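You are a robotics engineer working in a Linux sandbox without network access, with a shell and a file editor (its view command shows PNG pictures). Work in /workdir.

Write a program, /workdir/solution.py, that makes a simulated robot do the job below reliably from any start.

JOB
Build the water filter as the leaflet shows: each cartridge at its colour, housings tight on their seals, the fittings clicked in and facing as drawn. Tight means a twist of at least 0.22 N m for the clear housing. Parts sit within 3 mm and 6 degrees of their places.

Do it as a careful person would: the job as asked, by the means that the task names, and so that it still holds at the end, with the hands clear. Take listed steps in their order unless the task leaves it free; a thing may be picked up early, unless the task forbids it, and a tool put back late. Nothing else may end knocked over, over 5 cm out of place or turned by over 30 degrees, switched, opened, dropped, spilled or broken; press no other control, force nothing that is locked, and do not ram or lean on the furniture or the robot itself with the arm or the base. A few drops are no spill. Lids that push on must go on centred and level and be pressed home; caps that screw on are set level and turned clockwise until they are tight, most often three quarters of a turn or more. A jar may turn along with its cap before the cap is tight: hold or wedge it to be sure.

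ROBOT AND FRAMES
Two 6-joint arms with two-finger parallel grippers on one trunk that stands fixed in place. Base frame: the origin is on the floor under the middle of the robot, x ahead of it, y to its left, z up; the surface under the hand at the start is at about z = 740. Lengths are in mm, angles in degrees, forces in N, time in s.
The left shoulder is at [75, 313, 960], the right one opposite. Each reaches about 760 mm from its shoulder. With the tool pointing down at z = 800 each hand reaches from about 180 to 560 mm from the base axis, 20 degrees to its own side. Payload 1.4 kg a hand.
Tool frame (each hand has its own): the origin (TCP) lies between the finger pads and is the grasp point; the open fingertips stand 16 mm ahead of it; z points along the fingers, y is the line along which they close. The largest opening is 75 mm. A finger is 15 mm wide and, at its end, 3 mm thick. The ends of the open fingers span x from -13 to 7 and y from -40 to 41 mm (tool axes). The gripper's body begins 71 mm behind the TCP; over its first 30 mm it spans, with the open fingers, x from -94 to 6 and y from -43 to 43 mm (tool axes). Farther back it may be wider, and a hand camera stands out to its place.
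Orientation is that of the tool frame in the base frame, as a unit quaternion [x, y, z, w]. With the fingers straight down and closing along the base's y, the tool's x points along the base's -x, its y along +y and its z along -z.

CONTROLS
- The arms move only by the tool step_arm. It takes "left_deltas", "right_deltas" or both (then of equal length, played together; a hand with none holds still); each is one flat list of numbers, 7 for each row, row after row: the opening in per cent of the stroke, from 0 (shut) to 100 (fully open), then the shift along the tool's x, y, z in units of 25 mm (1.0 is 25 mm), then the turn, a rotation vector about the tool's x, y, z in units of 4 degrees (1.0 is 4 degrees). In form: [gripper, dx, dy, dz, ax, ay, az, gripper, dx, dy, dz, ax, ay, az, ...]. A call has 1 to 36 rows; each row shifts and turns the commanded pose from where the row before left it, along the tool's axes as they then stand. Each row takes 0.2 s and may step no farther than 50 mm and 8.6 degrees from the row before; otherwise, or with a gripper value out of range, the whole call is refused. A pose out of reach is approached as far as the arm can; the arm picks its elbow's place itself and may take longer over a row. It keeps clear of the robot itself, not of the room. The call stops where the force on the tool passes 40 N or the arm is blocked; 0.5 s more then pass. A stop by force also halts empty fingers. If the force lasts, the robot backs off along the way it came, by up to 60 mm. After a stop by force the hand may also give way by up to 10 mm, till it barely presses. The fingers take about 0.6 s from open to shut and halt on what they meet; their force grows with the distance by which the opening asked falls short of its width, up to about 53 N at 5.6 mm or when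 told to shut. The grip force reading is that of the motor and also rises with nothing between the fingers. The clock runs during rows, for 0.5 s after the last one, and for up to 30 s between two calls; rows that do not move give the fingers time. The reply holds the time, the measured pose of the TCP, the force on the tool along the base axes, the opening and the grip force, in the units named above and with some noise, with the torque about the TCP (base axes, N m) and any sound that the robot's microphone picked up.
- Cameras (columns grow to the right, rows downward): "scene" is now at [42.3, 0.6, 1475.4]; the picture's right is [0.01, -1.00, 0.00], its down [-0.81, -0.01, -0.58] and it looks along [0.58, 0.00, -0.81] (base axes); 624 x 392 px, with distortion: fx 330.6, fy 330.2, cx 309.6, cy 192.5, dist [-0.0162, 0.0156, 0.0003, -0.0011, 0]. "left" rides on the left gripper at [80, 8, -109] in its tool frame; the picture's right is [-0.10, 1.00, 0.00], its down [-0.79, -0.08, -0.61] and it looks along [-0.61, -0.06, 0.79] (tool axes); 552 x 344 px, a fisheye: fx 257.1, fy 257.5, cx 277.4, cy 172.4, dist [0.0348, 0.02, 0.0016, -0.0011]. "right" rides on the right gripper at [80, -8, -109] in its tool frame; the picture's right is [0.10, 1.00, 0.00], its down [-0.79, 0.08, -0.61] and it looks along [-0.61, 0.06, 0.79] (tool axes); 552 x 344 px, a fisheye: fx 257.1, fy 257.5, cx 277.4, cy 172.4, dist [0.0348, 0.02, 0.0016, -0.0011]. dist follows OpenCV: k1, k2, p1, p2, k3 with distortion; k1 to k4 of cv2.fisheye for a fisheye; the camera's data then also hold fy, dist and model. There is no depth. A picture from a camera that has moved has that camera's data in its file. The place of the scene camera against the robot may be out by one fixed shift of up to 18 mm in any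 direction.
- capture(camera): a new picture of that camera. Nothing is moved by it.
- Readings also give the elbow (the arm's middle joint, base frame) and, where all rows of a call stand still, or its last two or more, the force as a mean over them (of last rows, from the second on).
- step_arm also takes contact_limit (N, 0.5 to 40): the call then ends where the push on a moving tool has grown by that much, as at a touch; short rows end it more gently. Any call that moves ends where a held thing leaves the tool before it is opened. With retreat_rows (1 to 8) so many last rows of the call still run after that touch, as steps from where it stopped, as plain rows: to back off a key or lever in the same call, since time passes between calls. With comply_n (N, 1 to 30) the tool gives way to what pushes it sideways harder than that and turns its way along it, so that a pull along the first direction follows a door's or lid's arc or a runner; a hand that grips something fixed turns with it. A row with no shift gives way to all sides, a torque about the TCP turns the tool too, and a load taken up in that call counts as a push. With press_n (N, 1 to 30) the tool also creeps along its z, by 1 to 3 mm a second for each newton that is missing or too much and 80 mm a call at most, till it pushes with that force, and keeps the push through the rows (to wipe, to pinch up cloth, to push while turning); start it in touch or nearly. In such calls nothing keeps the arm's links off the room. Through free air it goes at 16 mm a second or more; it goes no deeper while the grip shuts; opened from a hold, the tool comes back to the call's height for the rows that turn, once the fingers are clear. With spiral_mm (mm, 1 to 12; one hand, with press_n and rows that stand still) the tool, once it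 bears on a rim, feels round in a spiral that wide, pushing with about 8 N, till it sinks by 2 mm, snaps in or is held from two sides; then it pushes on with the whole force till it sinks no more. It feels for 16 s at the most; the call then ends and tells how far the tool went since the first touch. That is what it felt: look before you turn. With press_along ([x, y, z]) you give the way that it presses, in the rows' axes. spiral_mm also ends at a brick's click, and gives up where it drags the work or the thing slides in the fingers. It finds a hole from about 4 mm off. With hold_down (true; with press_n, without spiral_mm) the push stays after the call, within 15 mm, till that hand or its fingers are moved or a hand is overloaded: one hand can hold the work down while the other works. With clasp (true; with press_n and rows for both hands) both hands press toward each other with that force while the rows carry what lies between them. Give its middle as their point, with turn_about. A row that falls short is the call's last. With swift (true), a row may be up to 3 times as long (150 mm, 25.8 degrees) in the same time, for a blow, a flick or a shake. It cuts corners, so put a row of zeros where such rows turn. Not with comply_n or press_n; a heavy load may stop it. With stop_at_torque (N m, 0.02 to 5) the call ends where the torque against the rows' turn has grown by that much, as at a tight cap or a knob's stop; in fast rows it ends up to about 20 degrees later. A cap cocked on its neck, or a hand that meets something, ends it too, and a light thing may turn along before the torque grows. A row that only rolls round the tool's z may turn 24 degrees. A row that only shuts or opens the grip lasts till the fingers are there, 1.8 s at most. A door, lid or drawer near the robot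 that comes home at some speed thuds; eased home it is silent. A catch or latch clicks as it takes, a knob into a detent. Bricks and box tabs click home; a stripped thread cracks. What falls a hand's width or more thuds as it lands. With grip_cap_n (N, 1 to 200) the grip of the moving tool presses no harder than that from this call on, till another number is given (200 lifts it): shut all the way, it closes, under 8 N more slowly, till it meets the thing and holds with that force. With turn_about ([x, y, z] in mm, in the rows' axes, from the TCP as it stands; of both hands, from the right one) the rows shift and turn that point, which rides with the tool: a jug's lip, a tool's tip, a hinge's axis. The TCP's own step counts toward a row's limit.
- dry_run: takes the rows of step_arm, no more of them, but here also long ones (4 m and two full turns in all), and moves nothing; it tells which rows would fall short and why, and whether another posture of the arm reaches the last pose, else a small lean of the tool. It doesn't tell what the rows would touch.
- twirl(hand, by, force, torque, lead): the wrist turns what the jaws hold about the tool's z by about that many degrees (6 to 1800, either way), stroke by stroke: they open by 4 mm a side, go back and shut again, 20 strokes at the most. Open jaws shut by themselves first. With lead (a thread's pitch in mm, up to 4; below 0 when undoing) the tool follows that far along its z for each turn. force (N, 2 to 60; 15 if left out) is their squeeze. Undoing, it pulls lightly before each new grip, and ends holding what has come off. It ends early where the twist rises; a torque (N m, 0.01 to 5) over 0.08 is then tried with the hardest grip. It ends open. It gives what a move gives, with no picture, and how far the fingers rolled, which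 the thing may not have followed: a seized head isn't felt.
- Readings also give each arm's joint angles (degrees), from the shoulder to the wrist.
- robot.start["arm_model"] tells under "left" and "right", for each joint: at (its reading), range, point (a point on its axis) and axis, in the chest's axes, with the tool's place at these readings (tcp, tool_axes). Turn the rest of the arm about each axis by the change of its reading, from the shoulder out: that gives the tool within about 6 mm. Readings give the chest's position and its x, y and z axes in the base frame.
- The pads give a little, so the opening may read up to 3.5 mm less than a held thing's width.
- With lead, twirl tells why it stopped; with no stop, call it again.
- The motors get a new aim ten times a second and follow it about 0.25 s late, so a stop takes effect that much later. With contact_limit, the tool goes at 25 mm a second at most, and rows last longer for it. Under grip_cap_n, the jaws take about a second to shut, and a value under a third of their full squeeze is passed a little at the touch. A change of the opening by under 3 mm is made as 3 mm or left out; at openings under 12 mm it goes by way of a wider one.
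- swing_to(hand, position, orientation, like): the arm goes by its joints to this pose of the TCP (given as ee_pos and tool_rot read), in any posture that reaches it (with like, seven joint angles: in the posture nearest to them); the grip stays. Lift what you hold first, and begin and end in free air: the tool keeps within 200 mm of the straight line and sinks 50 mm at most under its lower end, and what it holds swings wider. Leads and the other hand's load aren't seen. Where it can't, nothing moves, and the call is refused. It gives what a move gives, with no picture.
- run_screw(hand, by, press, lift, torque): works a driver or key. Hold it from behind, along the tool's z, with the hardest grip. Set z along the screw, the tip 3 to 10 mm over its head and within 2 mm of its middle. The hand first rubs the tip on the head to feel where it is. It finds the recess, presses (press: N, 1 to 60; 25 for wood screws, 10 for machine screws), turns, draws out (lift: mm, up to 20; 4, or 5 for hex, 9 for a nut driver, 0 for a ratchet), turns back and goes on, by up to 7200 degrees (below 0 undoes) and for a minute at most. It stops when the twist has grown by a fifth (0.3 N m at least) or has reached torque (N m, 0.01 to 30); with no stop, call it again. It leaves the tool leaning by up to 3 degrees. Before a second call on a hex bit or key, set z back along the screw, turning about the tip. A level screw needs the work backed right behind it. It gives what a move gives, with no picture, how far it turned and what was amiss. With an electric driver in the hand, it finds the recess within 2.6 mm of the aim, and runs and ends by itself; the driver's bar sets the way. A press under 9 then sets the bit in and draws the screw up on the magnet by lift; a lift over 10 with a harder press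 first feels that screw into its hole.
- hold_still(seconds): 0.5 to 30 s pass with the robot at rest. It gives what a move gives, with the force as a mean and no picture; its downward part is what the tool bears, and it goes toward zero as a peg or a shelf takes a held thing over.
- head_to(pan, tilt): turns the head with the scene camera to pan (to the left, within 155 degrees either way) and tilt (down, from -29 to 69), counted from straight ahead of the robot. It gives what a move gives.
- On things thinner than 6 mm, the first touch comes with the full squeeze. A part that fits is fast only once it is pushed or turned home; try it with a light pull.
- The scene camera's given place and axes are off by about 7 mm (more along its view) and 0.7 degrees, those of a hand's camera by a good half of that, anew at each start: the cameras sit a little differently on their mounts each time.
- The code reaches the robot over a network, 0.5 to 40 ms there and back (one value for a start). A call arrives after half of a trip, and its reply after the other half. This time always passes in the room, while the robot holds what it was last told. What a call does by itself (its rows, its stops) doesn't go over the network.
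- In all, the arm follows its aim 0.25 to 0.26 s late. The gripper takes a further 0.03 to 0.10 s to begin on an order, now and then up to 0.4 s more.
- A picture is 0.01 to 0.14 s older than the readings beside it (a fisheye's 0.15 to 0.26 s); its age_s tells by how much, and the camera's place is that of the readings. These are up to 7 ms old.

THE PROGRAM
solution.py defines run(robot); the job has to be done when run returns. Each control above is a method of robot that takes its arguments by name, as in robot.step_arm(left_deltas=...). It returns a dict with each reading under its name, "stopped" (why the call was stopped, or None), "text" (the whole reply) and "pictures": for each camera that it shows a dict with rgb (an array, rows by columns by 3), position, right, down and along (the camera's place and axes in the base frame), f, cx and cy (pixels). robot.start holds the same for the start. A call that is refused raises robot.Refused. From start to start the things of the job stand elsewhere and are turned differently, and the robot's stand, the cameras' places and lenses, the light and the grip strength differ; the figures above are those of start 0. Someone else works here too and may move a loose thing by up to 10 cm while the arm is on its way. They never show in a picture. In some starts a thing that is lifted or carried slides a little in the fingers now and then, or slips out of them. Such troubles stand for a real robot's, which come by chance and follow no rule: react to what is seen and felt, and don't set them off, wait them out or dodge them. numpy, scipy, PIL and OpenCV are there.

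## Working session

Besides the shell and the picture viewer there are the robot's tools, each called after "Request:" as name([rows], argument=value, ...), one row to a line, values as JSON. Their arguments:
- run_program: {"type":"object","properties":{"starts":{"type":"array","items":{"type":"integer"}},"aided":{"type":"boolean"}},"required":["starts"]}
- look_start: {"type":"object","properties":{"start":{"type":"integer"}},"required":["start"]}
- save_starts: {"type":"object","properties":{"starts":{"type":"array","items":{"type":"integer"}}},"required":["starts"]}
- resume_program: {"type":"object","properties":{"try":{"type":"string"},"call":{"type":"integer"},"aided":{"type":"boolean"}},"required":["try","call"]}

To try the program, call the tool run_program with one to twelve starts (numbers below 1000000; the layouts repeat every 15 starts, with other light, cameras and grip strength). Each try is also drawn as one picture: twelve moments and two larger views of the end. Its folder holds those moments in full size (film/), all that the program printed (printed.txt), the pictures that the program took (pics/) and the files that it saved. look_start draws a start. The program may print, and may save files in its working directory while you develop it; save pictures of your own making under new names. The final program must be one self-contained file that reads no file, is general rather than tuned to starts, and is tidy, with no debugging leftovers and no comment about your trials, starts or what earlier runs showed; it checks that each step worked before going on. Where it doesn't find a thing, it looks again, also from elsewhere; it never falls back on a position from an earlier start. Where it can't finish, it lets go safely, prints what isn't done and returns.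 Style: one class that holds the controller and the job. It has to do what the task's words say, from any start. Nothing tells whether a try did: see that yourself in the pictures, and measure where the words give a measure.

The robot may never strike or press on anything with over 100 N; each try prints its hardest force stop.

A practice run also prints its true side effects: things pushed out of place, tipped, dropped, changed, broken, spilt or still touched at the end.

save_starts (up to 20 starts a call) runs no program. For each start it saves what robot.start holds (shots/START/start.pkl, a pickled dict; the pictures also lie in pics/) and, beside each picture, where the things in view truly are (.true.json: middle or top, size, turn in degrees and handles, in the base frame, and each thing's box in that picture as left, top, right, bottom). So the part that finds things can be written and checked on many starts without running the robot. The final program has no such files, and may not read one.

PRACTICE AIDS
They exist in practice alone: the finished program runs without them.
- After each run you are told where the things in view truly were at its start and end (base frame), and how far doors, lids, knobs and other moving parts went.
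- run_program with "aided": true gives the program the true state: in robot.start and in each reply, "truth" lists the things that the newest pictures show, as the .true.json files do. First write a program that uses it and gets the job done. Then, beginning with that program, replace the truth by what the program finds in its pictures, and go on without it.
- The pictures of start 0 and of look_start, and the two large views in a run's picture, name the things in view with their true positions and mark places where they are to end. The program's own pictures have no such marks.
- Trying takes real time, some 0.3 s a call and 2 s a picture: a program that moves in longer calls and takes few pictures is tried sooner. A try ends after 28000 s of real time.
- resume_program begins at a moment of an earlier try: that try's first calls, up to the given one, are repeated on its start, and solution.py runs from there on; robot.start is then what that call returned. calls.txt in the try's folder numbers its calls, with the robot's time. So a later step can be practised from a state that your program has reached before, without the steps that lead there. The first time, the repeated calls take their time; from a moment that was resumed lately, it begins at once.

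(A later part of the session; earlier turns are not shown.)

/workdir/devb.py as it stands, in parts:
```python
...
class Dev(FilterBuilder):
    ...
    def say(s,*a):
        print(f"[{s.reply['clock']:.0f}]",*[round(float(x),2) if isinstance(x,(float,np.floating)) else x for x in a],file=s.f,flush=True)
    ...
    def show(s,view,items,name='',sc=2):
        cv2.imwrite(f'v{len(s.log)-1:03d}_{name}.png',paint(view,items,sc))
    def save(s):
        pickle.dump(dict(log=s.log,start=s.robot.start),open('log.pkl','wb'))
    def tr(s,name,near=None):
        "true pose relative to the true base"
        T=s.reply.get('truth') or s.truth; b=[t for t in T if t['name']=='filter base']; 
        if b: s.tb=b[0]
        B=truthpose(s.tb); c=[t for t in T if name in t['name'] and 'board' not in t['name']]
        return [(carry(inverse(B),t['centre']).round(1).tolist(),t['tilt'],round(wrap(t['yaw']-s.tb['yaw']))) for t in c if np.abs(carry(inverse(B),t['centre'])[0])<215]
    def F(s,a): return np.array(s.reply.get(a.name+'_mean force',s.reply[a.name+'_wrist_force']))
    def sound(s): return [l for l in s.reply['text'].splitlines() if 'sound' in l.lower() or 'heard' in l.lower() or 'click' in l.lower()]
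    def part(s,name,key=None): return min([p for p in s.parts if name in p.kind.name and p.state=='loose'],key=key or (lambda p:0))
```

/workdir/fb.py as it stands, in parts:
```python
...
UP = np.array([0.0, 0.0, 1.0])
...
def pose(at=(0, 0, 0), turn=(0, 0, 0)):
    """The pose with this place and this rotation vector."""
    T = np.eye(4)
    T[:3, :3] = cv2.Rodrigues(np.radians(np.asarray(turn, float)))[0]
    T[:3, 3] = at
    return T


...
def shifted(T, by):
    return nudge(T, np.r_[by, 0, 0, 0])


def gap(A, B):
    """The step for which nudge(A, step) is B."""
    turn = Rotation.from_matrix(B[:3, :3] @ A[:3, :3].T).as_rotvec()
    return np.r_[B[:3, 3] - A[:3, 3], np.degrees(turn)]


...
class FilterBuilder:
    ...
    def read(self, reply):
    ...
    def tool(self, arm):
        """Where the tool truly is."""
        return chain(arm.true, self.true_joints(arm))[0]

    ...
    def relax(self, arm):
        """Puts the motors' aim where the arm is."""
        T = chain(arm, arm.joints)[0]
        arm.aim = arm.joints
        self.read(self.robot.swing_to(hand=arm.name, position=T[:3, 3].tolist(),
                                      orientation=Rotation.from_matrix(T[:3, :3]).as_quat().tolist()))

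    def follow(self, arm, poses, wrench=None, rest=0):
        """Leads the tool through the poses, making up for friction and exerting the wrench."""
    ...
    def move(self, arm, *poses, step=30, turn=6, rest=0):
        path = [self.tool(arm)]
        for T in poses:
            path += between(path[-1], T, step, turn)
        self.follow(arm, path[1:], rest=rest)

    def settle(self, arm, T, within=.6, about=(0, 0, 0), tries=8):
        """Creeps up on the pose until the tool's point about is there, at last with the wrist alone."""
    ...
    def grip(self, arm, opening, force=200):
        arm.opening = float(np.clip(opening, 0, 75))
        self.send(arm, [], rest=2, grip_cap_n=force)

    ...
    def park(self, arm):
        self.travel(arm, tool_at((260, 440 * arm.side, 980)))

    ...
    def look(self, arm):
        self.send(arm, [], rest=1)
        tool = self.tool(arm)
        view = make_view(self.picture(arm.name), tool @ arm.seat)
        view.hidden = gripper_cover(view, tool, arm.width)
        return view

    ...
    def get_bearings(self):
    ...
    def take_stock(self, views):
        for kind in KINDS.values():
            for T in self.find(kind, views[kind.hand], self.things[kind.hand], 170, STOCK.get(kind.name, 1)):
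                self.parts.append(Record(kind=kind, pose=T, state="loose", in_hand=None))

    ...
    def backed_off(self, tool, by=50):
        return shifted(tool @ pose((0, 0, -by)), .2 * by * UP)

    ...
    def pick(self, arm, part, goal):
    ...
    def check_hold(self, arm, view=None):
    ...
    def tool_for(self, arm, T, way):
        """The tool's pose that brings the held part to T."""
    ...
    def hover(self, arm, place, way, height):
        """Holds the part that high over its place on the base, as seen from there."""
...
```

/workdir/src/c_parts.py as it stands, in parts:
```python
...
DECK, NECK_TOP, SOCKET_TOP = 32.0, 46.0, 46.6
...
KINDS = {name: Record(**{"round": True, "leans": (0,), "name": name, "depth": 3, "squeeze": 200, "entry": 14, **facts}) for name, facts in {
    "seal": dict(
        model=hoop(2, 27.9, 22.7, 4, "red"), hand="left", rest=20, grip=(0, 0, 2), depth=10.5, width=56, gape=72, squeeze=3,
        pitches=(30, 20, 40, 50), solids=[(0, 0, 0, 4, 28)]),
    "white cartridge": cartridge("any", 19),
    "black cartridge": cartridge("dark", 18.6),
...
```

```bash
cd /workdir && cat src/m_class.py
```

```text
class Trouble(Exception):
    """A step did not work."""


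class FilterBuilder:
    def __init__(self, robot):
        self.robot = robot
        self.arms = {hand: make_arm(robot.start, hand) for hand in ("left", "right")}
        self.sightings = []
        self.things = {}
        self.parts = []
        self.read(robot.start)

    # ------------------------------------------------------------ moving

    def read(self, reply):
        self.reply = reply
        for arm in self.arms.values():
            joints = np.array(reply[arm.name + "_joint angles"])[JOINTS]
            T, J = jacobian(arm, joints)
            finer = np.linalg.solve(J[:3] @ J[:3].T + 12 * np.eye(3), reply[arm.name + "_ee_pos"] - T[:3, 3])
            joints = joints + J[:3].T @ finer
            arm.way = np.where(np.abs(joints - arm.joints) > .15, np.sign(joints - arm.joints), arm.way)
            arm.joints, arm.width = joints, reply[arm.name + "_width"]

    def true_joints(self, arm):
        return arm.joints + misreading(arm.errors, weight_torques(arm, arm.joints), arm.way)

    def tool(self, arm):
        """Where the tool truly is."""
        return chain(arm.true, self.true_joints(arm))[0]

    def readings_for(self, arm, poses):
        """What the joints will read when the tool is at each of these poses."""
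        joints, out = self.true_joints(arm), []
        for T in poses:
            joints, miss = solve(arm.true, T, joints)
            if miss > 3:
                raise Trouble(f"the {arm.name} arm cannot reach {T[:3, 3].round()}")
            out.append(joints - misreading(arm.errors, weight_torques(arm, joints), arm.way))
        return out

    def send(self, arm, aims, rest=0, **options):
        """Plays the motors' aims, given as joint angles."""
        rows, last = [], chain(arm, arm.aim)[0]
        for aim in aims:
            for T in between(last, chain(arm, aim)[0], 45, 8):
                step = gap(np.eye(4), inverse(last) @ T)
                rows.append([arm.opening / .75, *step[:3] / 25, *step[3:] / 4])
                arm.aim, last = aim, T
        rows += [[arm.opening / .75, 0, 0, 0, 0, 0, 0]] * rest
        for i in range(0, len(rows), 36):
            deltas = {arm.name + "_deltas": np.ravel(rows[i:i + 36]).tolist()}
            self.read(self.robot.step_arm(**deltas, **options))
            if self.reply["stopped"]:
                stopped = self.reply["stopped"]
                self.relax(arm)
                raise Trouble(f"the {arm.name} arm was stopped: {stopped}")

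    def relax(self, arm):
        """Puts the motors' aim where the arm is."""
        T = chain(arm, arm.joints)[0]
        arm.aim = arm.joints
        self.read(self.robot.swing_to(hand=arm.name, position=T[:3, 3].tolist(),
                                      orientation=Rotation.from_matrix(T[:3, :3]).as_quat().tolist()))

    def follow(self, arm, poses, wrench=None, rest=0):
        """Leads the tool through the poses, making up for friction and exerting the wrench."""
        aims, last, way = [], arm.joints, np.zeros(6)
        for joints in self.readings_for(arm, poses):
            way = np.clip(way + (joints - last) / .15, -1, 1)
            aims.append(joints + FRICTION * way + self.lag_for(arm, joints, wrench))
            last = joints
        self.send(arm, aims, rest)

    def lag_for(self, arm, joints, wrench):
        if wrench is None:
            return 0
        scale = np.r_[[np.degrees(.001)] * 3, 1, 1, 1]
        return jacobian(arm, joints)[1].T @ (scale * wrench) / STIFFNESS

    def move(self, arm, *poses, step=30, turn=6, rest=0):
        path = [self.tool(arm)]
        for T in poses:
            path += between(path[-1], T, step, turn)
        self.follow(arm, path[1:], rest=rest)

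    def settle(self, arm, T, within=.6, about=(0, 0, 0), tries=8):
        """Creeps up on the pose until the tool's point about is there, at last with the wrist alone."""
        for attempt in range(tries + 1):
            now, J = jacobian(arm.true, self.true_joints(arm))
            error = np.r_[carry(T, about) - carry(now, about), gap(now, T)[3:]]
            miss = np.linalg.norm(error[:2])
            if attempt == tries or (miss < within and abs(error[2]) < 2.5 * within and np.abs(error[3:]).max() < 1.2):
                return miss
            J = lever(carry(now, about) - now[:3, 3]) @ J
            weights = np.array([1, 1, .4, .5, .5, .5])
            for free in ([3, 4, 5], [0, 3, 4, 5], [0, 2, 3, 4, 5], [0, 1, 2, 3, 4, 5]):
                step = np.zeros(6)
                step[free] = np.linalg.lstsq((J * weights[:, None])[:, free], error * weights, rcond=None)[0]
                if np.linalg.norm((error - J @ step) * weights) < .8 * within:
                    break
            way, lag = np.sign(step), arm.aim - arm.joints
            onward = np.maximum(lag * way, .7 * FRICTION) * way
            self.send(arm, [np.where(np.abs(step) > .03, arm.joints + step + onward, arm.joints + .5 * lag)], rest=1)

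    def grip(self, arm, opening, force=200):
        arm.opening = float(np.clip(opening, 0, 75))
        self.send(arm, [], rest=2, grip_cap_n=force)

    # ------------------------------------------------------------ keeping clear

    def solids(self, but=None):
        """The parts that stand about, as upright cylinders (x, y, z0, z1, r)."""
        out = []
        for part in self.parts:
            if part is not but and part.state != "held":
                for x, y, z0, z1, r in part.kind.solids:
                    low, high = carry(part.pose, [(x, y, z0), (x, y, z1)])
                    out.append((*(low + high)[:2] / 2, min(low[2], high[2]), max(low[2], high[2]), r))
        return out

    def clearance(self, points, but=None):
        """The least distance of these points from the table and all that is on it."""
        least = points[:, 2].min() - TABLE
        for name, half in (("base", (190, 55, DECK)), ("left", (120, 135, 12)), ("right", (120, 110, 12))):
            outside = np.abs(carry(inverse(self.things[name]), points)) - half
            least = min(least, (np.linalg.norm(np.maximum(outside, 0), axis=1) + np.minimum(outside.max(1), 0)).min())
        for x, y, z0, z1, r in self.solids(but):
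            a, b = np.hypot(points[:, 0] - x, points[:, 1] - y) - r, np.maximum(points[:, 2] - z1, z0 - points[:, 2])
            least = min(least, (np.hypot(np.maximum(a, 0), np.maximum(b, 0)) + np.minimum(np.maximum(a, b), 0)).min())
        return least

    def reaches(self, arm, poses):
        """Whether the arm takes all these poses with some room left in every joint."""
        joints = np.array([0, 35, 80, 20, 90, 0.0])
        for T in poses:
            joints, miss = solve(arm.true, T, joints)
            if miss > .5 or joints[2] < 36 or np.abs(joints[:, None] - arm.limits).min() < 8:
                return False
        return True

    def travel(self, arm, goal):
        """Goes up, across and down to the goal, as low as is clear with what the hand holds."""
        here, points = self.tool(arm), gripper_points(arm.width)
        if arm.held:
            load = [r * spokes(8) + (x, y, z) for x, y, z0, z1, r in arm.held.kind.solids for z in (z0, z1)]
            points = np.r_[points, carry(arm.held.in_hand, np.concatenate(load))]
        inward = unit((arm.points[0] - (here[:3, 3] + goal[:3, 3]) / 2) * (1, 1, 0))
        lowest, best = max(here[2, 3], goal[2, 3]), None
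        for rise, detour in sorted(product(range(0, 260, 20), (0, 70, 140)), key=sum):
            a, b = (shifted(T, (lowest + rise - T[2, 3]) * UP) for T in (here, goal))
            middle = shifted(nudge(a, gap(a, b) / 2), detour * inward)
            room = min(self.clearance(carry(T, points)) for T in between(a, middle, 20) + between(middle, b, 20))
            if (best is None or room > best[0]) and self.reaches(arm, [a, middle, b]):
                best = room, a, middle, b
                if room > min(20, self.clearance(carry(goal, points)) - .5):
                    break
        if best is None or best[0] < 4:
            raise Trouble(f"the {arm.name} arm has no clear way to {goal[:3, 3].round()}")
        _, a, middle, b = best
        if a[2, 3] - here[2, 3] > 10:
            self.move(arm, a)
        self.move(arm, middle, b)
        if b[2, 3] - goal[2, 3] > 1:
            self.move(arm, goal, step=20)

    def park(self, arm):
        self.travel(arm, tool_at((260, 440 * arm.side, 980)))

    # ------------------------------------------------------------ seeing

    def picture(self, camera):
        return self.robot.capture(camera=camera)["pictures"][camera]

    def look(self, arm):
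        self.send(arm, [], rest=1)
        tool = self.tool(arm)
        view = make_view(self.picture(arm.name), tool @ arm.seat)
        view.hidden = gripper_cover(view, tool, arm.width)
        return view

    def overview(self):
        picture = self.picture("scene")
        camera = pose(picture["position"])
        camera[:3, :3] = Rotation.from_matrix(np.transpose([picture[k] for k in ("right", "down", "along")])).as_matrix()
        return make_view(picture, camera)

    def viewpoint(self, arm, target, distance, yaw=0, pitch=10, lean=0):
        """The tool pose that shows the target clear of the fingers, from that far."""
        T = tool_at((0, 0, 0), yaw, pitch, lean)
        return shifted(T, target - carry(T, arm.camera[:3, 3] + distance * unit((-.33, -.04 * arm.side, .94))))

    def search(self, view, model, T, span, step, yaws, spread, keep=5, lifts=(0,), reaches=(6, 4, 3, 2, 2)):
        """The best fit of the model near T."""
        poses = scan(view, model, [nudge(T, (0, 0, z, 0, 0, yaw)) for yaw in yaws for z in lifts], span, step, keep)
        return max((fit([view], model, guess, spread, reaches) for guess in poses), key=lambda found: found.hits)

    def survey(self):
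        view = self.overview()
        for name, y in (("base", 0), ("left", 340), ("right", -340)):
            found = self.search(view, FIXTURES[name], upright(480, y, TABLE, -90), 170, 5, range(-32, 33, 4),
                                (10, 10, .01, .01, .01, 5))
            self.things[name] = upright(*found.pose[:2, 3], TABLE, heading(found.pose[:3, 0]))

    def seat_camera(self, arm):
        """Finds how the camera sits on the hand from the outline of the fingers."""
        self.move(arm, tool_at((330, 300 * arm.side, 990), 0, 15), tool_at((450, 300 * arm.side, 1000), 0, 60), rest=1)
        view, model = make_view(self.picture(arm.name), arm.camera), finger_model(arm.width)
        spread, rest = (3, 3, 3, .35, .35, .35), np.eye(4)
        tries = [fit([view], model, pose((.8 * a, b, .6 * a)), spread, (4, 3), rest)
                 for a, b in product((-10, -5, 0, 5, 10), repeat=2)]
        found = fit([view], model, max(tries, key=lambda f: f.hits).pose, spread, (3, 2, 2), rest)
        self.sightings.append(sighting(arm, arm.camera, found, None))
        calibrate(list(self.arms.values()), self.sightings, self.things)
        return found

    def sight(self, arm, name, x, distance, yaw, pitch, lean):
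        """Looks at the base or a board from one more side and improves the calibration."""
        T = self.things[name]
        self.move(arm, self.viewpoint(arm, carry(T, (x * arm.side, -10, 20)), distance, yaw * arm.side, pitch, lean * arm.side))
        view = self.look(arm)
        found = self.search(view, FIXTURES[name], T, 42, 3, (-6, -3, 0, 3, 6), (20, 20, 20, 5, 5, 5), 8, (-15, 0, 15),
                            (10, 8, 6, 4, 3, 2, 2))
        self.sightings.append(sighting(arm, view.camera, found, name))
        calibrate(list(self.arms.values()), self.sightings, self.things)
        view.sighting = self.sightings[-1]
        return view, found

    def get_bearings(self):
        views = {}
        for arm in self.arms.values():
            self.move(arm, tool_at((260, 440 * arm.side, 990)))
        self.survey()
        for hand, arm in self.arms.items():
            self.seat_camera(arm)
            for name, *place in CALIBRATION_VIEWS:
                view, found = self.sight(arm, name or hand, *place)
                if not name:
                    views.setdefault(hand, []).append(view)
            self.move(arm, tool_at((260, 440 * arm.side, 990)))
        for hand, arm in self.arms.items():
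            for view in views[hand]:
                s = view.sighting
                view.camera = chain(arm.true, s.joints + misreading(arm.errors, s.torques, s.way))[0] @ arm.seat
        return views
```

```bash
cd /workdir && cat src/n_job.py devb.py solution.py build.sh
```

```text
    def colour_of(self, views, T):
        """The colour of a cartridge at this pose."""
        colours = []
        for view in views:
            pixels = project(view, carry(T, spaced(20 * UP, 85 * UP, 12)))
            colours += list(sample(view.rgb, pixels[None])[0][in_sight(view, pixels)])
        r, g, b = np.median(colours, 0) + 5 if colours else (0, 0, 0)
        return "orange" if r > 1.9 * g else "black" if g < 55 else "white"

    def find(self, kind, views, around, span, count):
        """Up to count upright parts of this kind, the best seen first."""
        T = upright(*around[:2, 3], TABLE + kind.rest, heading(around[:3, 0]))
        turned = [nudge(T, (0, 0, 0, 0, 0, yaw)) for yaw in ((0,) if kind.round else (-15, 0, 15))]
        guesses = [G for view in views[1::2] for G in scan(view, kind.model, turned, span, 2.5, 8)]
        spread = (4, 4, 2, .5, .5, .01 if kind.round else 8)
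        out = []
        for found in sorted((fit(views, kind.model, G, spread, (4, 3, 2, 2)) for G in guesses), key=lambda f: -f.share):
            if found.share < .36 or any(np.linalg.norm(gap(found.pose, T)[:2]) < 15 for T in out):
                continue
            if "cartridge" not in kind.name or self.colour_of(views, found.pose) in kind.name:
                out.append(found.pose)
        return out[:count]

    def take_stock(self, views):
        for kind in KINDS.values():
            for T in self.find(kind, views[kind.hand], self.things[kind.hand], 170, STOCK.get(kind.name, 1)):
                self.parts.append(Record(kind=kind, pose=T, state="loose", in_hand=None))

    # ------------------------------------------------------------ handling

    def hold_pose(self, kind, T, yaw, pitch, lean):
        """The tool's pose for holding a part that is at T."""
        if kind.round:
            return tool_at(carry(T, kind.grip), yaw, pitch, lean) @ pose((0, 0, -kind.depth))
        return T @ tool_at(kind.grip, 90, pitch, lean) @ pose((0, 0, -kind.depth))

    def backed_off(self, tool, by=50):
        return shifted(tool @ pose((0, 0, -by)), .2 * by * UP)

    def best_yaw(self, arm, part, T, pitch, lean, rise):
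        """The best way to face a part at T with the hand at this pitch, and its cost."""
        ahead, points = heading(T[:3, 3] - arm.points[0]), gripper_points(part.kind.gape)
        options = []
        for turn in range(-56, 57, 8) if part.kind.round else (0,):
            tool = self.hold_pose(part.kind, T, ahead + turn, pitch, lean)
            poses = [self.backed_off(tool), tool, shifted(tool, rise * UP)]
            upper = points[points[:, 2] < -11]
            room = min(self.clearance(carry(P, upper), part) for P in poses + [self.backed_off(tool, 25)])
            if room > 2:
                options.append((abs(turn) / 10 + max(0, 15 - room) ** 2 / 8, ahead + turn, poses))
        for cost, yaw, poses in sorted(options, key=lambda option: option[0])[:8]:
            if self.reaches(arm, poses):
                return cost, yaw
        return np.inf, None

    def plan(self, arm, part, goal):
        """How the hand is to hold the part where it is and at its goal."""
        kind, options = part.kind, []
        for (i, pitch), (j, lean) in product(enumerate(kind.pitches), enumerate(kind.leans)):
            there, yaw_there = self.best_yaw(arm, part, goal, pitch, lean, kind.entry + 18)
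            here, yaw_here = self.best_yaw(arm, part, part.pose, pitch, lean, 40) if there < np.inf else (np.inf, 0)
            options.append(Record(cost=here + there + 1.5 * i + j, pitch=pitch, lean=lean, pick=yaw_here, put=yaw_there))
        best = min(options, key=lambda option: option.cost)
        if best.cost == np.inf:
            raise Trouble(f"the {kind.name} cannot be reached")
        return best

    def pick(self, arm, part, goal):
        kind, way = part.kind, self.plan(arm, part, goal)
        self.say("plan", kind.name, way)
        arm.opening = kind.gape
        self.travel(arm, self.backed_off(self.hold_pose(kind, part.pose, way.pick, way.pitch, way.lean)))
        view = self.look(arm)
        view.solids = self.solids(part)
        found = self.search(view, kind.model, part.pose, 10, 1.5, (0,), (3, 3, 2, .5, .5, .01 if kind.round else 3), 3)
        self.say("before", found.share, found.count, gap(part.pose, found.pose))
        self.show(view, [(kind.model, found.pose)], "before")
        part.pose = found.pose
        tool = self.hold_pose(kind, upright(*part.pose[:3, 3], heading(part.pose[:3, 0])), way.pick, way.pitch, way.lean)
        self.move(arm, self.backed_off(tool, 10), step=12)
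        self.move(arm, tool, step=5)
        miss = self.settle(arm, tool, .8)
        self.grip(arm, 0, kind.squeeze)
        self.say("gripped", miss, gap(tool, self.tool(arm)), arm.width, self.reply[arm.name + "_finger_force"])
        part.in_hand, part.state, arm.held = inverse(self.tool(arm)) @ part.pose, "held", part
        self.move(arm, shifted(self.tool(arm), 30 * UP), step=6)
        self.check_hold(arm)
        return way

    def check_hold(self, arm, view=None):
        part, view = arm.held, view or self.look(arm)
        tool = self.tool(arm)
        T = tool @ part.in_hand
        found = fit([view], part.kind.model, T, (3, 3, 3, 3, 3, .01 if part.kind.round else 3), (8, 6, 4, 3, 2, 2))
        self.say("in hand", found.share, found.count, gap(T, found.pose), arm.width)
        self.show(view, [(part.kind.model, found.pose)], "held")
        part.in_hand, part.pose = inverse(tool) @ found.pose, found.pose
        return found

    def check_base(self, view):
        view.solids = self.solids()
        found = fit([view], BASE, self.things["base"], (4, 4, 2, .3, .3, 1))
        self.say("base", found.share, found.count, gap(self.things["base"], found.pose))
        self.things["base"] = found.pose
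        return found

    def tool_for(self, arm, T, way):
        """The tool's pose that brings the held part to T."""
        part = arm.held
        tool = T @ inverse(part.in_hand)
        if part.kind.round:
            turn = wrap(way.put + 90 - heading(tool[:3, 1]))
            tool = T @ upright(0, 0, 0, turn) @ inverse(part.in_hand)
        return tool

    def hover(self, arm, place, way, height):
        """Holds the part that high over its place on the base, as seen from there."""
        self.travel(arm, self.tool_for(arm, self.things["base"] @ shifted(place, height * UP), way))
        view = self.look(arm)
        self.check_hold(arm, view)
        self.check_base(view)
        self.show(view, [(BASE, self.things["base"]), (arm.held.kind.model, arm.held.pose)], "hover")

import importlib, copy, time, traceback
from dbg import *
class Dev(FilterBuilder):
    def __init__(s,robot):
        s.log=[]; s.f=open('out.txt','w'); s.truth=robot.start.get('truth'); s.tag=''; s.shots=[]; s.t0=time.time()
        super().__init__(robot)
    def say(s,*a):
        print(f"[{s.reply['clock']:.0f}]",*[round(float(x),2) if isinstance(x,(float,np.floating)) else x for x in a],file=s.f,flush=True)
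    def picture(s,camera):
        r=s.robot.capture(camera=camera); p=r['pictures'][camera]
        if r.get('truth'): s.truth=r['truth']
        s.log.append(dict(tag=s.tag,cam=camera,pic=p,truth=r.get('truth'),arms={h:dict(joints=a.joints.copy(),way=a.way.copy(),width=a.width,errors=a.errors.copy()) for h,a in s.arms.items()}))
        return p
    def show(s,view,items,name='',sc=2):
        cv2.imwrite(f'v{len(s.log)-1:03d}_{name}.png',paint(view,items,sc))
    def save(s):
        pickle.dump(dict(log=s.log,start=s.robot.start),open('log.pkl','wb'))
    def tr(s,name,near=None):
        "true pose relative to the true base"
        T=s.reply.get('truth') or s.truth; b=[t for t in T if t['name']=='filter base']; 
        if b: s.tb=b[0]
        B=truthpose(s.tb); c=[t for t in T if name in t['name'] and 'board' not in t['name']]
        return [(carry(inverse(B),t['centre']).round(1).tolist(),t['tilt'],round(wrap(t['yaw']-s.tb['yaw']))) for t in c if np.abs(carry(inverse(B),t['centre'])[0])<215]
    def F(s,a): return np.array(s.reply.get(a.name+'_mean force',s.reply[a.name+'_wrist_force']))
    def sound(s): return [l for l in s.reply['text'].splitlines() if 'sound' in l.lower() or 'heard' in l.lower() or 'click' in l.lower()]
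    def part(s,name,key=None): return min([p for p in s.parts if name in p.kind.name and p.state=='loose'],key=key or (lambda p:0))
import sys; sys.path.insert(0,'/workdir')
from devb import *
def run(robot):
    d=Dev(robot)
    try:
        d.take_stock(d.get_bearings()); d.say(len(d.parts)); a=d.arms['left']
        for x,sq in zip((85,0,-85),(2,5,10)):
            KINDS['seal'].squeeze=sq
            p=d.part('seal',lambda p:p.pose[1,3]); place=pose((x,0,DECK))
            way=d.pick(a,p,d.things['base']@place); d.hover(a,place,way,28)
            at=lambda z:d.tool_for(a,d.things['base']@shifted(place,z*UP),way)
            d.move(a,at(17),step=4); d.say('settle',d.settle(a,at(17),.5,p.in_hand[:3,3]))
            d.check_hold(a); d.say(d.tr('seal'))
            for z in (13,10,7):
                d.move(a,at(z),step=2,rest=2); d.say(z,gap(at(z),d.tool(a)),d.F(a),a.width,d.tr('seal'),d.sound())
            d.look(a); d.grip(a,70); d.say('open',d.tr('seal'),d.sound()); a.held=None; p.state='placed'; p.pose=d.things['base']@place
            d.move(a,d.backed_off(d.tool(a))); d.show(d.look(a),[(p.kind.model,p.pose)],'after'); d.say(d.tr('seal'))
    except Exception: d.say(traceback.format_exc())
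    finally: d.save()
#!/bin/bash
cd /workdir; cat src/[a-z]_*.py > fb.py
```

```bash
cd /workdir && cat dbg.py mont.py; cat runs/015_start7/out.txt; ls runs/015_start7 runs/015_start7/film; cat runs/015_start7/calls.txt | tail -20
```

```text
import fb, numpy as np, cv2, pickle
from fb import *
np.set_printoptions(suppress=True,linewidth=220,precision=2)
def paint(view,items,sc=2,gain=1.2,reach=2,box=None):
    im=cv2.resize(np.clip(view.lens['rgb'][...,::-1]*float(gain),0,255).astype(np.uint8),None,fx=sc,fy=sc,interpolation=cv2.INTER_CUBIC).copy()
    hid=cv2.resize(view.hidden.astype(np.uint8),None,fx=sc,fy=sc,interpolation=cv2.INTER_NEAREST)
    cs,_=cv2.findContours(hid,cv2.RETR_LIST,cv2.CHAIN_APPROX_NONE); cv2.drawContours(im,cs,-1,(90,90,0),1)
    allp=[]
    for model,T in items:
        m=measure(view,model,T,reach)
        for q,o,off,w in zip(m.pixels,m.out,m.offset,m.weight):
            a=tuple((((q+.5)*sc-.5)*16).round().astype(int).tolist()); b=tuple((((q+o*off+.5)*sc-.5)*16).round().astype(int).tolist())
            if w>.3: cv2.line(im,a,b,(255,0,255),1,cv2.LINE_AA,4)
            cv2.circle(im,a,14,(0,255,0) if w>.3 else (0,0,255),-1,cv2.LINE_AA,4); allp.append(q)
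    if box and allp:
        c=(np.min(allp,0)+np.max(allp,0))/2*sc
        im=cv2.getRectSubPix(im,(box,box),(float(round(c[0])),float(round(c[1]))))
    return im[::-1,::-1] if view.lens['model']=='fisheye' else im
def truthpose(t,dz=0): return upright(*t['centre'][:2],t['foot_top_z'][0]+dz,t['yaw'])
def grid(ims,cols):
    h=max(i.shape[0] for i in ims);w=max(i.shape[1] for i in ims); W=np.zeros((h*((len(ims)+cols-1)//cols),w*cols,3),np.uint8)
    for k,im in enumerate(ims): W[k//cols*h:k//cols*h+im.shape[0],k%cols*w:k%cols*w+im.shape[1]]=im
    return W
import sys,cv2,numpy as np
# mont.py out cols scale flip files...
out,cols,sc,flip=sys.argv[1],int(sys.argv[2]),float(sys.argv[3]),int(sys.argv[4])
ims=[]
for f in sys.argv[5:]:
    im=cv2.imread(f)
    if flip: im=im[::-1,::-1]
    im=cv2.resize(im,None,fx=sc,fy=sc,interpolation=cv2.INTER_CUBIC if sc>1 else cv2.INTER_AREA).copy()
    cv2.putText(im,f.split('/')[-1][:-4],(4,14),0,0.45,(0,255,255),1)
    ims.append(im)
h=max(i.shape[0] for i in ims);w=max(i.shape[1] for i in ims)
rows=(len(ims)+cols-1)//cols
W=np.zeros((h*rows,w*cols,3),np.uint8)
for k,im in enumerate(ims): W[k//cols*h:k//cols*h+im.shape[0],k%cols*w:k%cols*w+im.shape[1]]=im
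cv2.imwrite(out,W)
[79] 13
[79] plan seal namespace(cost=0.0, pitch=30, lean=0, pick=np.float64(-9.305491507439244), put=np.float64(-40.42991237778425))
[91] before 0.67 80 [-0.55  1.1   1.04 -0.4   0.05 -0.  ]
[98] gripped 0.31 [-0.73 -0.38 -1.03  0.12  0.38 -0.08] 44.9 1.8
[100] in hand 0.09 51 [-1.29 -2.05 -0.83 -0.23 -0.28  0.  ] 16.1
[104] in hand 0.01 53 [ 0.09 -1.51  1.68  0.82  0.26 -0.  ] 0.0
[104] base 0.68 184 [-0.07 -0.68 -0.8  -0.04 -0.05 -0.07]
[113] settle 2.99
[114] in hand 0.01 56 [-1.27 -0.65 -1.07 -0.98  0.33  0.01] 0.0
[114] []
[117] 13 [ 2.18  3.86 18.29  0.41 -0.2   0.39] [-4.05  3.89  5.57] 0.0 [] []
[120] 10 [ 1.57  4.37 19.99  0.26 -0.28  0.37] [-2.28  2.9   9.51] 0.0 [] []
[123] 7 [ 3.84  4.58 13.44  0.23 -0.75  0.49] [-2.11  3.11  5.99] 0.0 [] []
[125] open [] []
[127] []
[127] plan seal namespace(cost=0.0, pitch=30, lean=0, pick=np.float64(6.432977277025598), put=np.float64(-34.119293678889164))
[132] before 0.71 80 [-0.56  0.06  1.02 -0.07 -0.01 -0.  ]
[142] gripped 0.47 [-0.34  0.29 -1.08 -0.29 -0.18  0.01] 28.3 5.2
[144] in hand 0.25 40 [ 0.4  -0.33 -0.47  0.61  1.07  0.  ] 28.3
[148] in hand 0.21 40 [-1.22 -1.01  0.46 -1.01 -2.69 -0.03] 28.3
[148] base 0.58 277 [ 0.63  0.86  0.94  0.03 -0.06 -0.03]
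[153] settle 0.49
[154] in hand 0.72 68 [ 1.59  1.18 -0.82 -3.51 -1.73  0.  ] 55.4
[154] [([-0.1, -1.0, 51.0], 4, -45)]
[155] 13 [-1.8   2.32  0.28 -0.17  0.02  0.01] [-2.84  1.96  0.22] 55.4 [([-3.2, -1.7, 48.0], 1, -45)] []
[157] 10 [-1.62  1.98  1.83 -0.01  0.    0.11] [-2.56  2.18  0.49] 55.4 [([-3.2, -1.7, 47.0], 3, -45)] []
[158] 7 [ 0.78  0.61  2.87 -0.18 -0.12  0.12] [-2.83  1.55  0.26] 55.4 [([-1.0, 0.1, 45.0], 4, -45)] []
[160] open [([-0.0, -0.0, 34.0], 0, -45)] []
[162] [([-0.0, -0.0, 34.0], 0, -45)]
[162] plan seal namespace(cost=0.0, pitch=30, lean=0, pick=np.float64(21.54378795370127), put=np.float64(-26.255473349366447))
[168] before 0.67 80 [-0.72 -0.63  1.68 -0.19  0.07  0.  ]
[176] gripped 0.56 [ 1.28  0.66  1.05 -0.49 -0.89 -0.44] 26.6 9.5
[178] in hand 0.17 46 [-0.22  0.17 -0.44 -0.89  1.71  0.01] 26.6
[185] in hand 0.17 47 [-0.42 -0.7   0.06  0.32  0.36  0.  ] 26.6
[185] base 0.57 349 [ 0.77  0.53  0.81 -0.05  0.    0.29]
[194] settle 1.67
[195] in hand 0.71 70 [ 1.13 -0.39 -0.93 -1.71 -1.98 -0.  ] 55.2
[195] [([-87.4, 1.1, 49.0], 3, -50), ([-0.0, -0.0, 34.0], 0, -45)]
[196] 13 [ 0.46  2.94  1.08 -0.18 -0.28  0.49] [-1.81  1.03  0.21] 55.2 [([-89.3, 1.3, 49.0], 0, -50), ([-0.0, -0.0, 34.0], 0, -45)] []
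[198] 10 [-0.27  1.52  3.22 -0.07 -0.23  0.  ] [-1.73  1.02  2.97] 55.2 [([-88.4, 1.2, 48.0], 0, -50), ([-0.0, -0.0, 34.0], 0, -45)] []
[199] 7 [ 0.35  0.74  5.07 -0.11 -0.41  0.06] [-1.74  0.67  1.41] 55.2 [([-86.3, 2.0, 47.0], 1, -50), ([-0.0, -0.0, 34.0], 0, -45)] []
[201] open [([-84.5, -0.2, 34.0], 0, -51), ([-0.0, -0.0, 34.0], 0, -45)] []
[203] [([-84.5, -0.2, 34.0], 0, -51), ([-0.0, -0.0, 34.0], 0, -45)]
runs/015_start7:
calls.txt
film
film.png
log.pkl
out.txt
pics
printed.txt
solution.py
v027_before.png
v028_held.png
v029_held.png
v029_hover.png
v030_held.png
v032_after.png
v033_before.png
v034_held.png
v035_held.png
v035_hover.png
v036_held.png
v038_after.png
v039_before.png
v040_held.png
v041_held.png
v041_hover.png
v042_held.png
v044_after.png

runs/015_start7/film:
00_0s.png
01_12s.png
02_30s.png
03_41s.png
04_58s.png
05_74s.png
06_93s.png
07_112s.png
08_134s.png
09_150s.png
10_176s.png
11_203s.png
165 186.8 s step_arm
166 187.7 s step_arm
167 188.7 s step_arm
168 189.6 s step_arm
169 190.5 s step_arm
170 191.4 s step_arm
171 192.3 s step_arm
172 193.3 s step_arm
173 194.2 s step_arm
174 194.9 s step_arm
175 194.9 s capture
176 196.1 s step_arm
177 197.6 s step_arm
178 199.4 s step_arm
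179 200.1 s step_arm
180 200.1 s capture
181 201.2 s step_arm
182 202.2 s step_arm
183 202.9 s step_arm
184 202.9 s capture
```

View /workdir/start0/pics/000_scene.png

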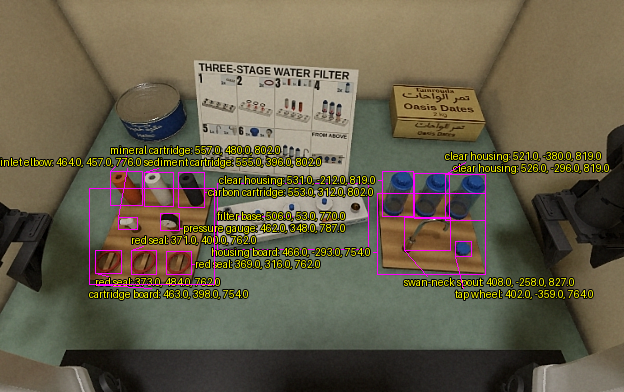

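```bash
cd /workdir && cat >> devb.py <<'EOF'
    def checkpoint(s,name):
        pickle.dump(dict(arms=s.arms,things=s.things,parts=s.parts,sightings=s.sightings,tb=getattr(s,'tb',None),extra=getattr(s,'extra',None)),open(f'ck_{name}.pkl','wb'))
        s.say('CHECKPOINT',name,'calls',s.robot.n)
    def restore(s,path):
        d=pickle.load(open(path,'rb'))
        for k,v in d.items():
            if v is not None: setattr(s,k,v)
        for p in s.parts: p.kind=KINDS[p.kind.name]
        s.read(s.robot.start)
    def rel(s,name):
        "true (bottom-ish) place relative to the base: nearest to the base"
        return s.tr(name)
class Counted:
    def __init__(s,robot,n=0): s._r=robot; s.n=n; s.start=robot.start; s.Refused=robot.Refused
    def __getattr__(s,k):
        f=getattr(s._r,k)
        def g(**kw):
            s.n+=1
            return f(**kw)
        return g
EOF
sed -i 's/        super().__init__(robot)/        super().__init__(Counted(robot))/' devb.py
sed -i 's/gape=72, squeeze=3/gape=72, squeeze=6/' src/c_parts.py && ./build.sh
cat > solution.py <<'EOF'
import sys; sys.path.insert(0,'/workdir')
from devb import *
def run(robot):
    d=Dev(robot)
    try:
        d.take_stock(d.get_bearings()); d.say(len(d.parts)); a=d.arms['left']; d.checkpoint('cal')
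        for x in (85,0,-85):
            p=d.part('seal',lambda p:p.pose[1,3]); place=pose((x,0,DECK))
            way=d.pick(a,p,d.things['base']@place); d.hover(a,place,way,38)
            at=lambda z:d.tool_for(a,d.things['base']@shifted(place,z*UP),way)
            for z in (30,26,22,18):
                d.move(a,at(z),step=2,rest=2); d.say(z,gap(at(z),d.tool(a)),d.F(a),a.width,d.tr('seal'),d.sound())
            d.check_hold(a); d.say(d.tr('seal'))
            d.say('settle',d.settle(a,at(17),.5,p.in_hand[:3,3]))
            for z in (12,7,2):
                d.move(a,at(z),step=2,rest=2); d.say(z,gap(at(z),d.tool(a)),d.F(a),a.width,d.tr('seal'),d.sound())
            d.grip(a,70); d.say('open',d.tr('seal'),d.sound()); a.held=None; p.state='placed'; p.pose=d.things['base']@place
            d.move(a,d.backed_off(d.tool(a))); d.show(d.look(a),[(p.kind.model,p.pose)],'after'); d.say(d.tr('seal'))
        d.checkpoint('seals')
        for x,c in ((85,'orange'),(0,'black'),(-85,'white')):
            p=d.part(c); place=pose((x,0,NECK_TOP))
            way=d.pick(a,p,d.things['base']@place); d.hover(a,place,way,22)
            at=lambda z:d.tool_for(a,d.things['base']@shifted(place,z*UP),way)
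            d.say('settle',d.settle(a,at(18),.5,p.in_hand[:3,3]),d.tr('cartridge'))
            for z in (13,9,5,0,-4):
                d.move(a,at(z),step=2,rest=2); d.say(z,gap(at(z),d.tool(a)),d.F(a),a.width,d.tr('cartridge'),d.sound())
            for f in (5,10,15):
                d.follow(a,[at(0)]*2,np.array([0,0,-f,0,0,0]),rest=2); d.say('push',f,gap(at(0),d.tool(a)),d.F(a),a.width,d.tr('cartridge'),d.sound())
            d.relax(a)
            d.grip(a,60); d.say('open',d.tr('cartridge'),d.sound()); a.held=None; p.state='placed'; p.pose=d.things['base']@place
            d.move(a,d.backed_off(d.tool(a))); d.show(d.look(a),[(p.kind.model,p.pose)],'after'); d.say(d.tr('cartridge'))
        d.park(a); d.checkpoint('cartridges')
    except Exception: d.say(traceback.format_exc())
    finally: d.save()
EOF
```

```text
(no output)
```

Request:
run_program(starts=[7], aided=true)

```text
start 7: the program ran to its end; ended at 231 s after 205 calls; force stops 0; side effects: wf mineral is still touched; picture: runs/016_start7/film.png
truly, at the start (base frame, mm): filter base middle [513.0, 5.0, 770.0], turned -84.0 degrees; red seal middle [355.0, 423.0, 762.0], turned -87.0 degrees; sediment cartridge middle [543.0, 349.0, 802.0], turned -87.0 degrees; red seal middle [360.0, 340.0, 762.0], turned -87.0 degrees; carbon cartridge middle [548.0, 265.0, 802.0], turned -87.0 degrees; red seal middle [364.0, 256.0, 762.0], turned -87.0 degrees; mineral cartridge middle [539.0, 433.0, 802.0], turned -87.0 degrees; clear housing middle [535.0, -257.0, 819.0], turned -92.0 degrees; clear housing middle [532.0, -341.0, 819.0], turned -92.0 degrees; clear housing middle [529.0, -425.0, 819.0], turned -92.0 degrees; inlet elbow middle [448.0, 403.0, 776.0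], turned -87.0 degrees; pressure gauge middle [454.0, 294.0, 787.0], turned -87.0 degrees; swan-neck spout middle [413.0, -306.0, 827.0], turned -92.0 degrees; tap wheel middle [409.0, -407.0, 764.0], turned -92.0 degrees; housing board middle [472.0, -339.0, 754.0], turned -92.0 degrees; cartridge board middle [451.0, 344.0, 754.0], turned -87.0 degrees
truly, at the end (base frame, mm): filter base middle [513.0, 5.0, 770.0], turned -84.0 degrees; red seal middle [505.0, 89.0, 774.0], turned -134.0 degrees; sediment cartridge middle [543.0, 349.0, 802.0], turned -87.0 degrees; red seal middle [513.0, 4.0, 774.0], turned -128.0 degrees; carbon cartridge middle [548.0, 265.0, 802.0], turned -87.0 degrees; red seal middle [521.0, -80.0, 774.0], turned -117.0 degrees; mineral cartridge middle [532.0, 430.0, 821.0], turned -88.0 degrees; clear housing middle [535.0, -257.0, 819.0], turned -92.0 degrees; clear housing middle [532.0, -341.0, 819.0], turned -92.0 degrees; clear housing middle [529.0, -425.0, 819.0], turned -92.0 degrees; inlet elbow middle [448.0, 403.0, 776.0], turned -87.0 degrees; pressure gauge middle [454.0, 294.0, 787.0], turned -87.0 degrees; swan-neck spout middle [413.0, -306.0, 827.0], turned -92.0 degrees; tap wheel middle [409.0, -407.0, 764.0], turned -92.0 degrees; cartridge board middle [452.0, 344.0, 754.0], turned -87.0 degrees; housing board middle [472.0, -339.0, 754.0], turned -92.0 degrees
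```

```bash
cd /workdir && cat runs/016_start7/out.txt | cut -c1-260
```

```text
[79] 13
[79] CHECKPOINT cal calls 81
[79] plan seal namespace(cost=0.0, pitch=30, lean=0, pick=np.float64(-9.409619750191098), put=np.float64(-40.445316920770914))
[90] before 0.66 80 [-1.29  1.58  1.43 -0.35  0.01  0.  ]
[98] gripped 0.75 [-1.11  0.53 -1.54  0.04  0.25  0.1 ] 27.4 5.8
[101] in hand 0.24 39 [-0.89 -1.   -0.73  0.5   1.05  0.  ] 27.3
[106] in hand 0.24 39 [-0.55 -0.03  0.17 -0.02 -0.11  0.  ] 27.3
[106] base 0.59 169 [ 0.34  0.03 -0.24  0.06 -0.06 -0.12]
[108] 30 [ 1.64  1.14  3.36 -0.2  -0.23  0.48] [-1.22  1.43  0.32] 27.3 [([83.8, 3.3, 67.0], 2, -33)] []
[110] 26 [-0.98  1.85 -3.68 -0.07  0.22 -0.01] [-1.42  1.32  0.14] 53.7 [([83.5, 0.3, 55.0], 0, -33)] []
[111] 22 [-1.59  1.64 -1.37  0.16  0.26 -0.02] [-1.28  0.93  0.42] 54.6 [([83.5, 0.3, 54.0], 0, -33)] []
[112] 18 [-0.27  0.66  0.75  0.06  0.14 -0.01] [-3.4   2.55 -0.07] 54.6 [([84.6, 1.2, 52.0], 0, -33)] []
[113] in hand 0.67 68 [ 2.77 -0.15 -1.65 -0.07 -0.78  0.  ] 54.6
[113] [([84.6, 1.2, 52.0], 0, -33)]
[118] settle 0.41
[120] 12 [ 0.62  1.   -0.54 -0.15  0.13  0.13] [-1.23  1.37  1.27] 54.6 [([85.3, -1.9, 46.0], 1, -33)] []
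[121] 7 [ 0.06  0.4   0.59 -0.24 -0.1   0.06] [ 0.63 -0.38  0.92] 54.6 [([85.3, -1.9, 43.0], 1, -33)] []
[122] 2 [ 0.9  -0.11  3.73 -0.23 -0.1   0.08] [-3.52  2.82  1.74] 54.6 [([85.4, -0.9, 41.0], 1, -33)] []
[124] open [([85.4, -0.9, 34.0], 0, -33)] []
[126] [([85.4, -0.9, 34.0], 0, -33)]
[126] plan seal namespace(cost=0.0, pitch=30, lean=0, pick=np.float64(6.340887730062212), put=np.float64(-34.05701231440185))
[131] before 0.68 80 [-1.02  0.2   1.47 -0.08  0.05  0.  ]
[141] gripped 0.62 [ 2.76  0.68  0.15 -0.36 -0.71  0.3 ] 27.3 6.7
[143] in hand 0.19 49 [-0.29 -0.69 -0.11 -0.09  0.95 -0.01] 27.3
[148] in hand 0.25 48 [-0.12 -1.11 -0.45  3.65  0.49 -0.01] 27.3
[148] base 0.63 276 [ 0.01  0.14  0.52 -0.03 -0.1  -0.07]
[150] 30 [-3.71 -1.41 -2.67  0.59  0.4  -0.27] [ 1.65 -1.51 -0.23] 27.3 [([0.8, -2.1, 61.0], 4, -44), ([85.4, -0.9, 34.0], 0, -33)] []
[152] 26 [-2.56 -0.94 -2.36 -0.04  0.13 -0.18] [ 0.16 -0.12  0.61] 54.1 [([-0.1, -1.0, 58.0], 4, -44), ([85.4, -0.9, 34.0], 0, -33)] []
[153] 22 [-0.01 -1.16  1.72 -0.29 -0.38 -0.04] [-1.25  0.37  0.68] 55.2 [([0.2, 2.0, 57.0], 5, -44), ([85.4, -0.9, 34.0], 0, -33)] []
[155] 18 [-1.29 -0.47  0.38  0.01  0.1  -0.05] [-1.6   0.74  0.61] 55.2 [([-0.0, -0.0, 52.0], 4, -44), ([85.4, -0.9, 34.0], 0, -33)] []
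[155] in hand 0.65 68 [ 2.64  0.38 -0.71 -3.43 -1.27  0.  ] 55.2
[155] [([-0.0, -0.0, 52.0], 4, -44), ([85.4, -0.9, 34.0], 0, -33)]
[163] settle 0.76
[164] 12 [-0.82  0.06  1.81 -0.05 -0.07 -0.03] [-1.03  0.59  0.33] 55.2 [([-0.2, -2.0, 48.0], 1, -44), ([85.4, -0.9, 34.0], 0, -33)] []
[166] 7 [-0.1  -1.15  3.89 -0.25 -0.35 -0.1 ] [ 0.51 -0.5   0.52] 55.2 [([0.9, -1.1, 46.0], 2, -44), ([85.4, -0.9, 34.0], 0, -33)] []
[168] 2 [ 0.47 -0.97  3.39 -0.19 -0.28 -0.05] [-0.41 -0.18  1.8 ] 55.2 [([1.0, -0.1, 40.0], 1, -44), ([85.4, -0.9, 34.0], 0, -33)] []
[169] open [([1.0, -0.1, 34.0], 0, -44), ([85.4, -0.9, 34.0], 0, -33)] []
[171] [([1.0, -0.1, 34.0], 0, -44), ([85.4, -0.9, 34.0], 0, -33)]
[171] plan seal namespace(cost=0.0, pitch=30, lean=0, pick=np.float64(21.459082368353126), put=np.float64(-26.28961127108441))
[177] before 0.68 80 [-0.08  0.14  1.13 -0.07 -0.01 -0.  ]
[188] gripped 0.42 [ 0.12  0.25 -1.55 -0.18 -0.09 -0.2 ] 28.5 4.1
[190] in hand 0.28 38 [ 0.08  0.07 -0.56  0.61  1.99  0.01] 28.5
[197] in hand 0.22 43 [-3.6  -3.73  0.57  0.81 -0.87 -0.  ] 28.5
[197] base 0.59 347 [ 0.2  -0.17  0.39 -0.01  0.05  0.2 ]
[199] 30 [-3.42 -1.09 -2.16  0.63  0.39 -0.14] [-1.86  0.36  0.38] 28.5 [([-87.5, 0.1, 61.0], 2, -51), ([1.0, -0.1, 34.0], 0, -44), ([85.4, -0.9, 34.0], 0, -33)] []
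[200] 26 [-0.47 -0.1  -1.37  0.19  0.03 -0.15] [-0.45  0.18  0.49] 52.6 [([-89.0, 4.3, 58.0], 3, -50), ([1.0, -0.1, 34.0], 0, -44), ([85.4, -0.9, 34.0], 0, -33)] []
[202] 22 [-0.7  -0.65 -0.88  0.11 -0.05 -0.18] [ 0.53 -0.28  0.91] 55.4 [([-89.0, 4.3, 55.0], 3, -50), ([1.0, -0.1, 34.0], 0, -44), ([85.4, -0.9, 34.0], 0, -33)] []
[203] 18 [-0.67  0.9  -1.6   0.28  0.28 -0.02] [-0.15  0.21  0.82] 55.4 [([-89.1, 3.3, 50.0], 3, -50), ([1.0, -0.1, 34.0], 0, -44), ([85.4, -0.9, 34.0], 0, -33)] []
[204] in hand 0.72 69 [ 4.89  3.08 -1.24 -2.95  0.22 -0.  ] 55.4
[204] [([-89.1, 3.3, 50.0], 3, -50), ([1.0, -0.1, 34.0], 0, -44), ([85.4, -0.9, 34.0], 0, -33)]
[207] settle 0.37
[208] 12 [-1.27 -0.81  0.39  0.2   0.1   0.08] [-0.01  0.01  1.21] 55.4 [([-85.7, -2.1, 47.0], 1, -50), ([1.0, -0.1, 34.0], 0, -44), ([85.4, -0.9, 34.0], 0, -33)] []
[210] 7 [ 0.7  -0.53  2.77 -0.03 -0.3  -0.11] [ 0.35 -0.37  1.21] 55.4 [([-85.5, -0.1, 45.0], 3, -50), ([1.0, -0.1, 34.0], 0, -44), ([85.4, -0.9, 34.0], 0, -33)] []
[212] 2 [ 0.97 -1.06  4.54 -0.17 -0.43 -0.06] [-0.72  0.36  3.58] 55.4 [([-84.5, -0.2, 42.0], 4, -50), ([1.0, -0.1, 34.0], 0, -44), ([85.4, -0.9, 34.0], 0, -33)] []
[213] open [([-84.4, 0.8, 34.0], 0, -50), ([1.0, -0.1, 34.0], 0, -44), ([85.4, -0.9, 34.0], 0, -33)] []
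[214] [([-84.4, 0.8, 34.0], 0, -50), ([1.0, -0.1, 34.0], 0, -44), ([85.4, -0.9, 34.0], 0, -33)]
[214] CHECKPOINT seals calls 190
[214] plan orange cartridge namespace(cost=0.0, pitch=35, lean=0, pick=np.float64(14.389129961493797), put=np.float64(-40.416274862575165))
[220] before 0.93 76 [-2.18  0.16  0.88 -0.09 -0.17 -0.  ]
[229] gripped 0.27 [ 0.24 -0.06  1.32 -0.43  0.09  0.03] 36.6 22.1
[231] in hand 0.89 54 [ 0.31 -0.2   0.86  0.46 -1.07  0.  ] 36.6
[231] Traceback (most recent call last):
  File "solution.py", line 22, in run
    way=d.pick(a,p,d.things['base']@place); d.hover(a,place,way,22)
                                            ~~~~~~~^^^^^^^^^^^^^^^^
  File "/workdir/fb.py", line 940, in hover
    self.travel(arm, self.tool_for(arm, self.things["base"] @ shifted(place, height * UP), way))
    ~~~~~~~~~~~^^^^^^^^^^^^^^^^^^^^^^^^^^^^^^^^^^^^^^^^^^^^^^^^^^^^^^^^^^^^^^^^^^^^^^^^^^^^^^^^^
  File "/workdir/fb.py", line 735, in travel
    raise Trouble(f"the {arm.name} arm has no clear way to {goal[:3, 3].round()}")
fb.Trouble: the left arm has no clear way to [515. -88. 890.]
```

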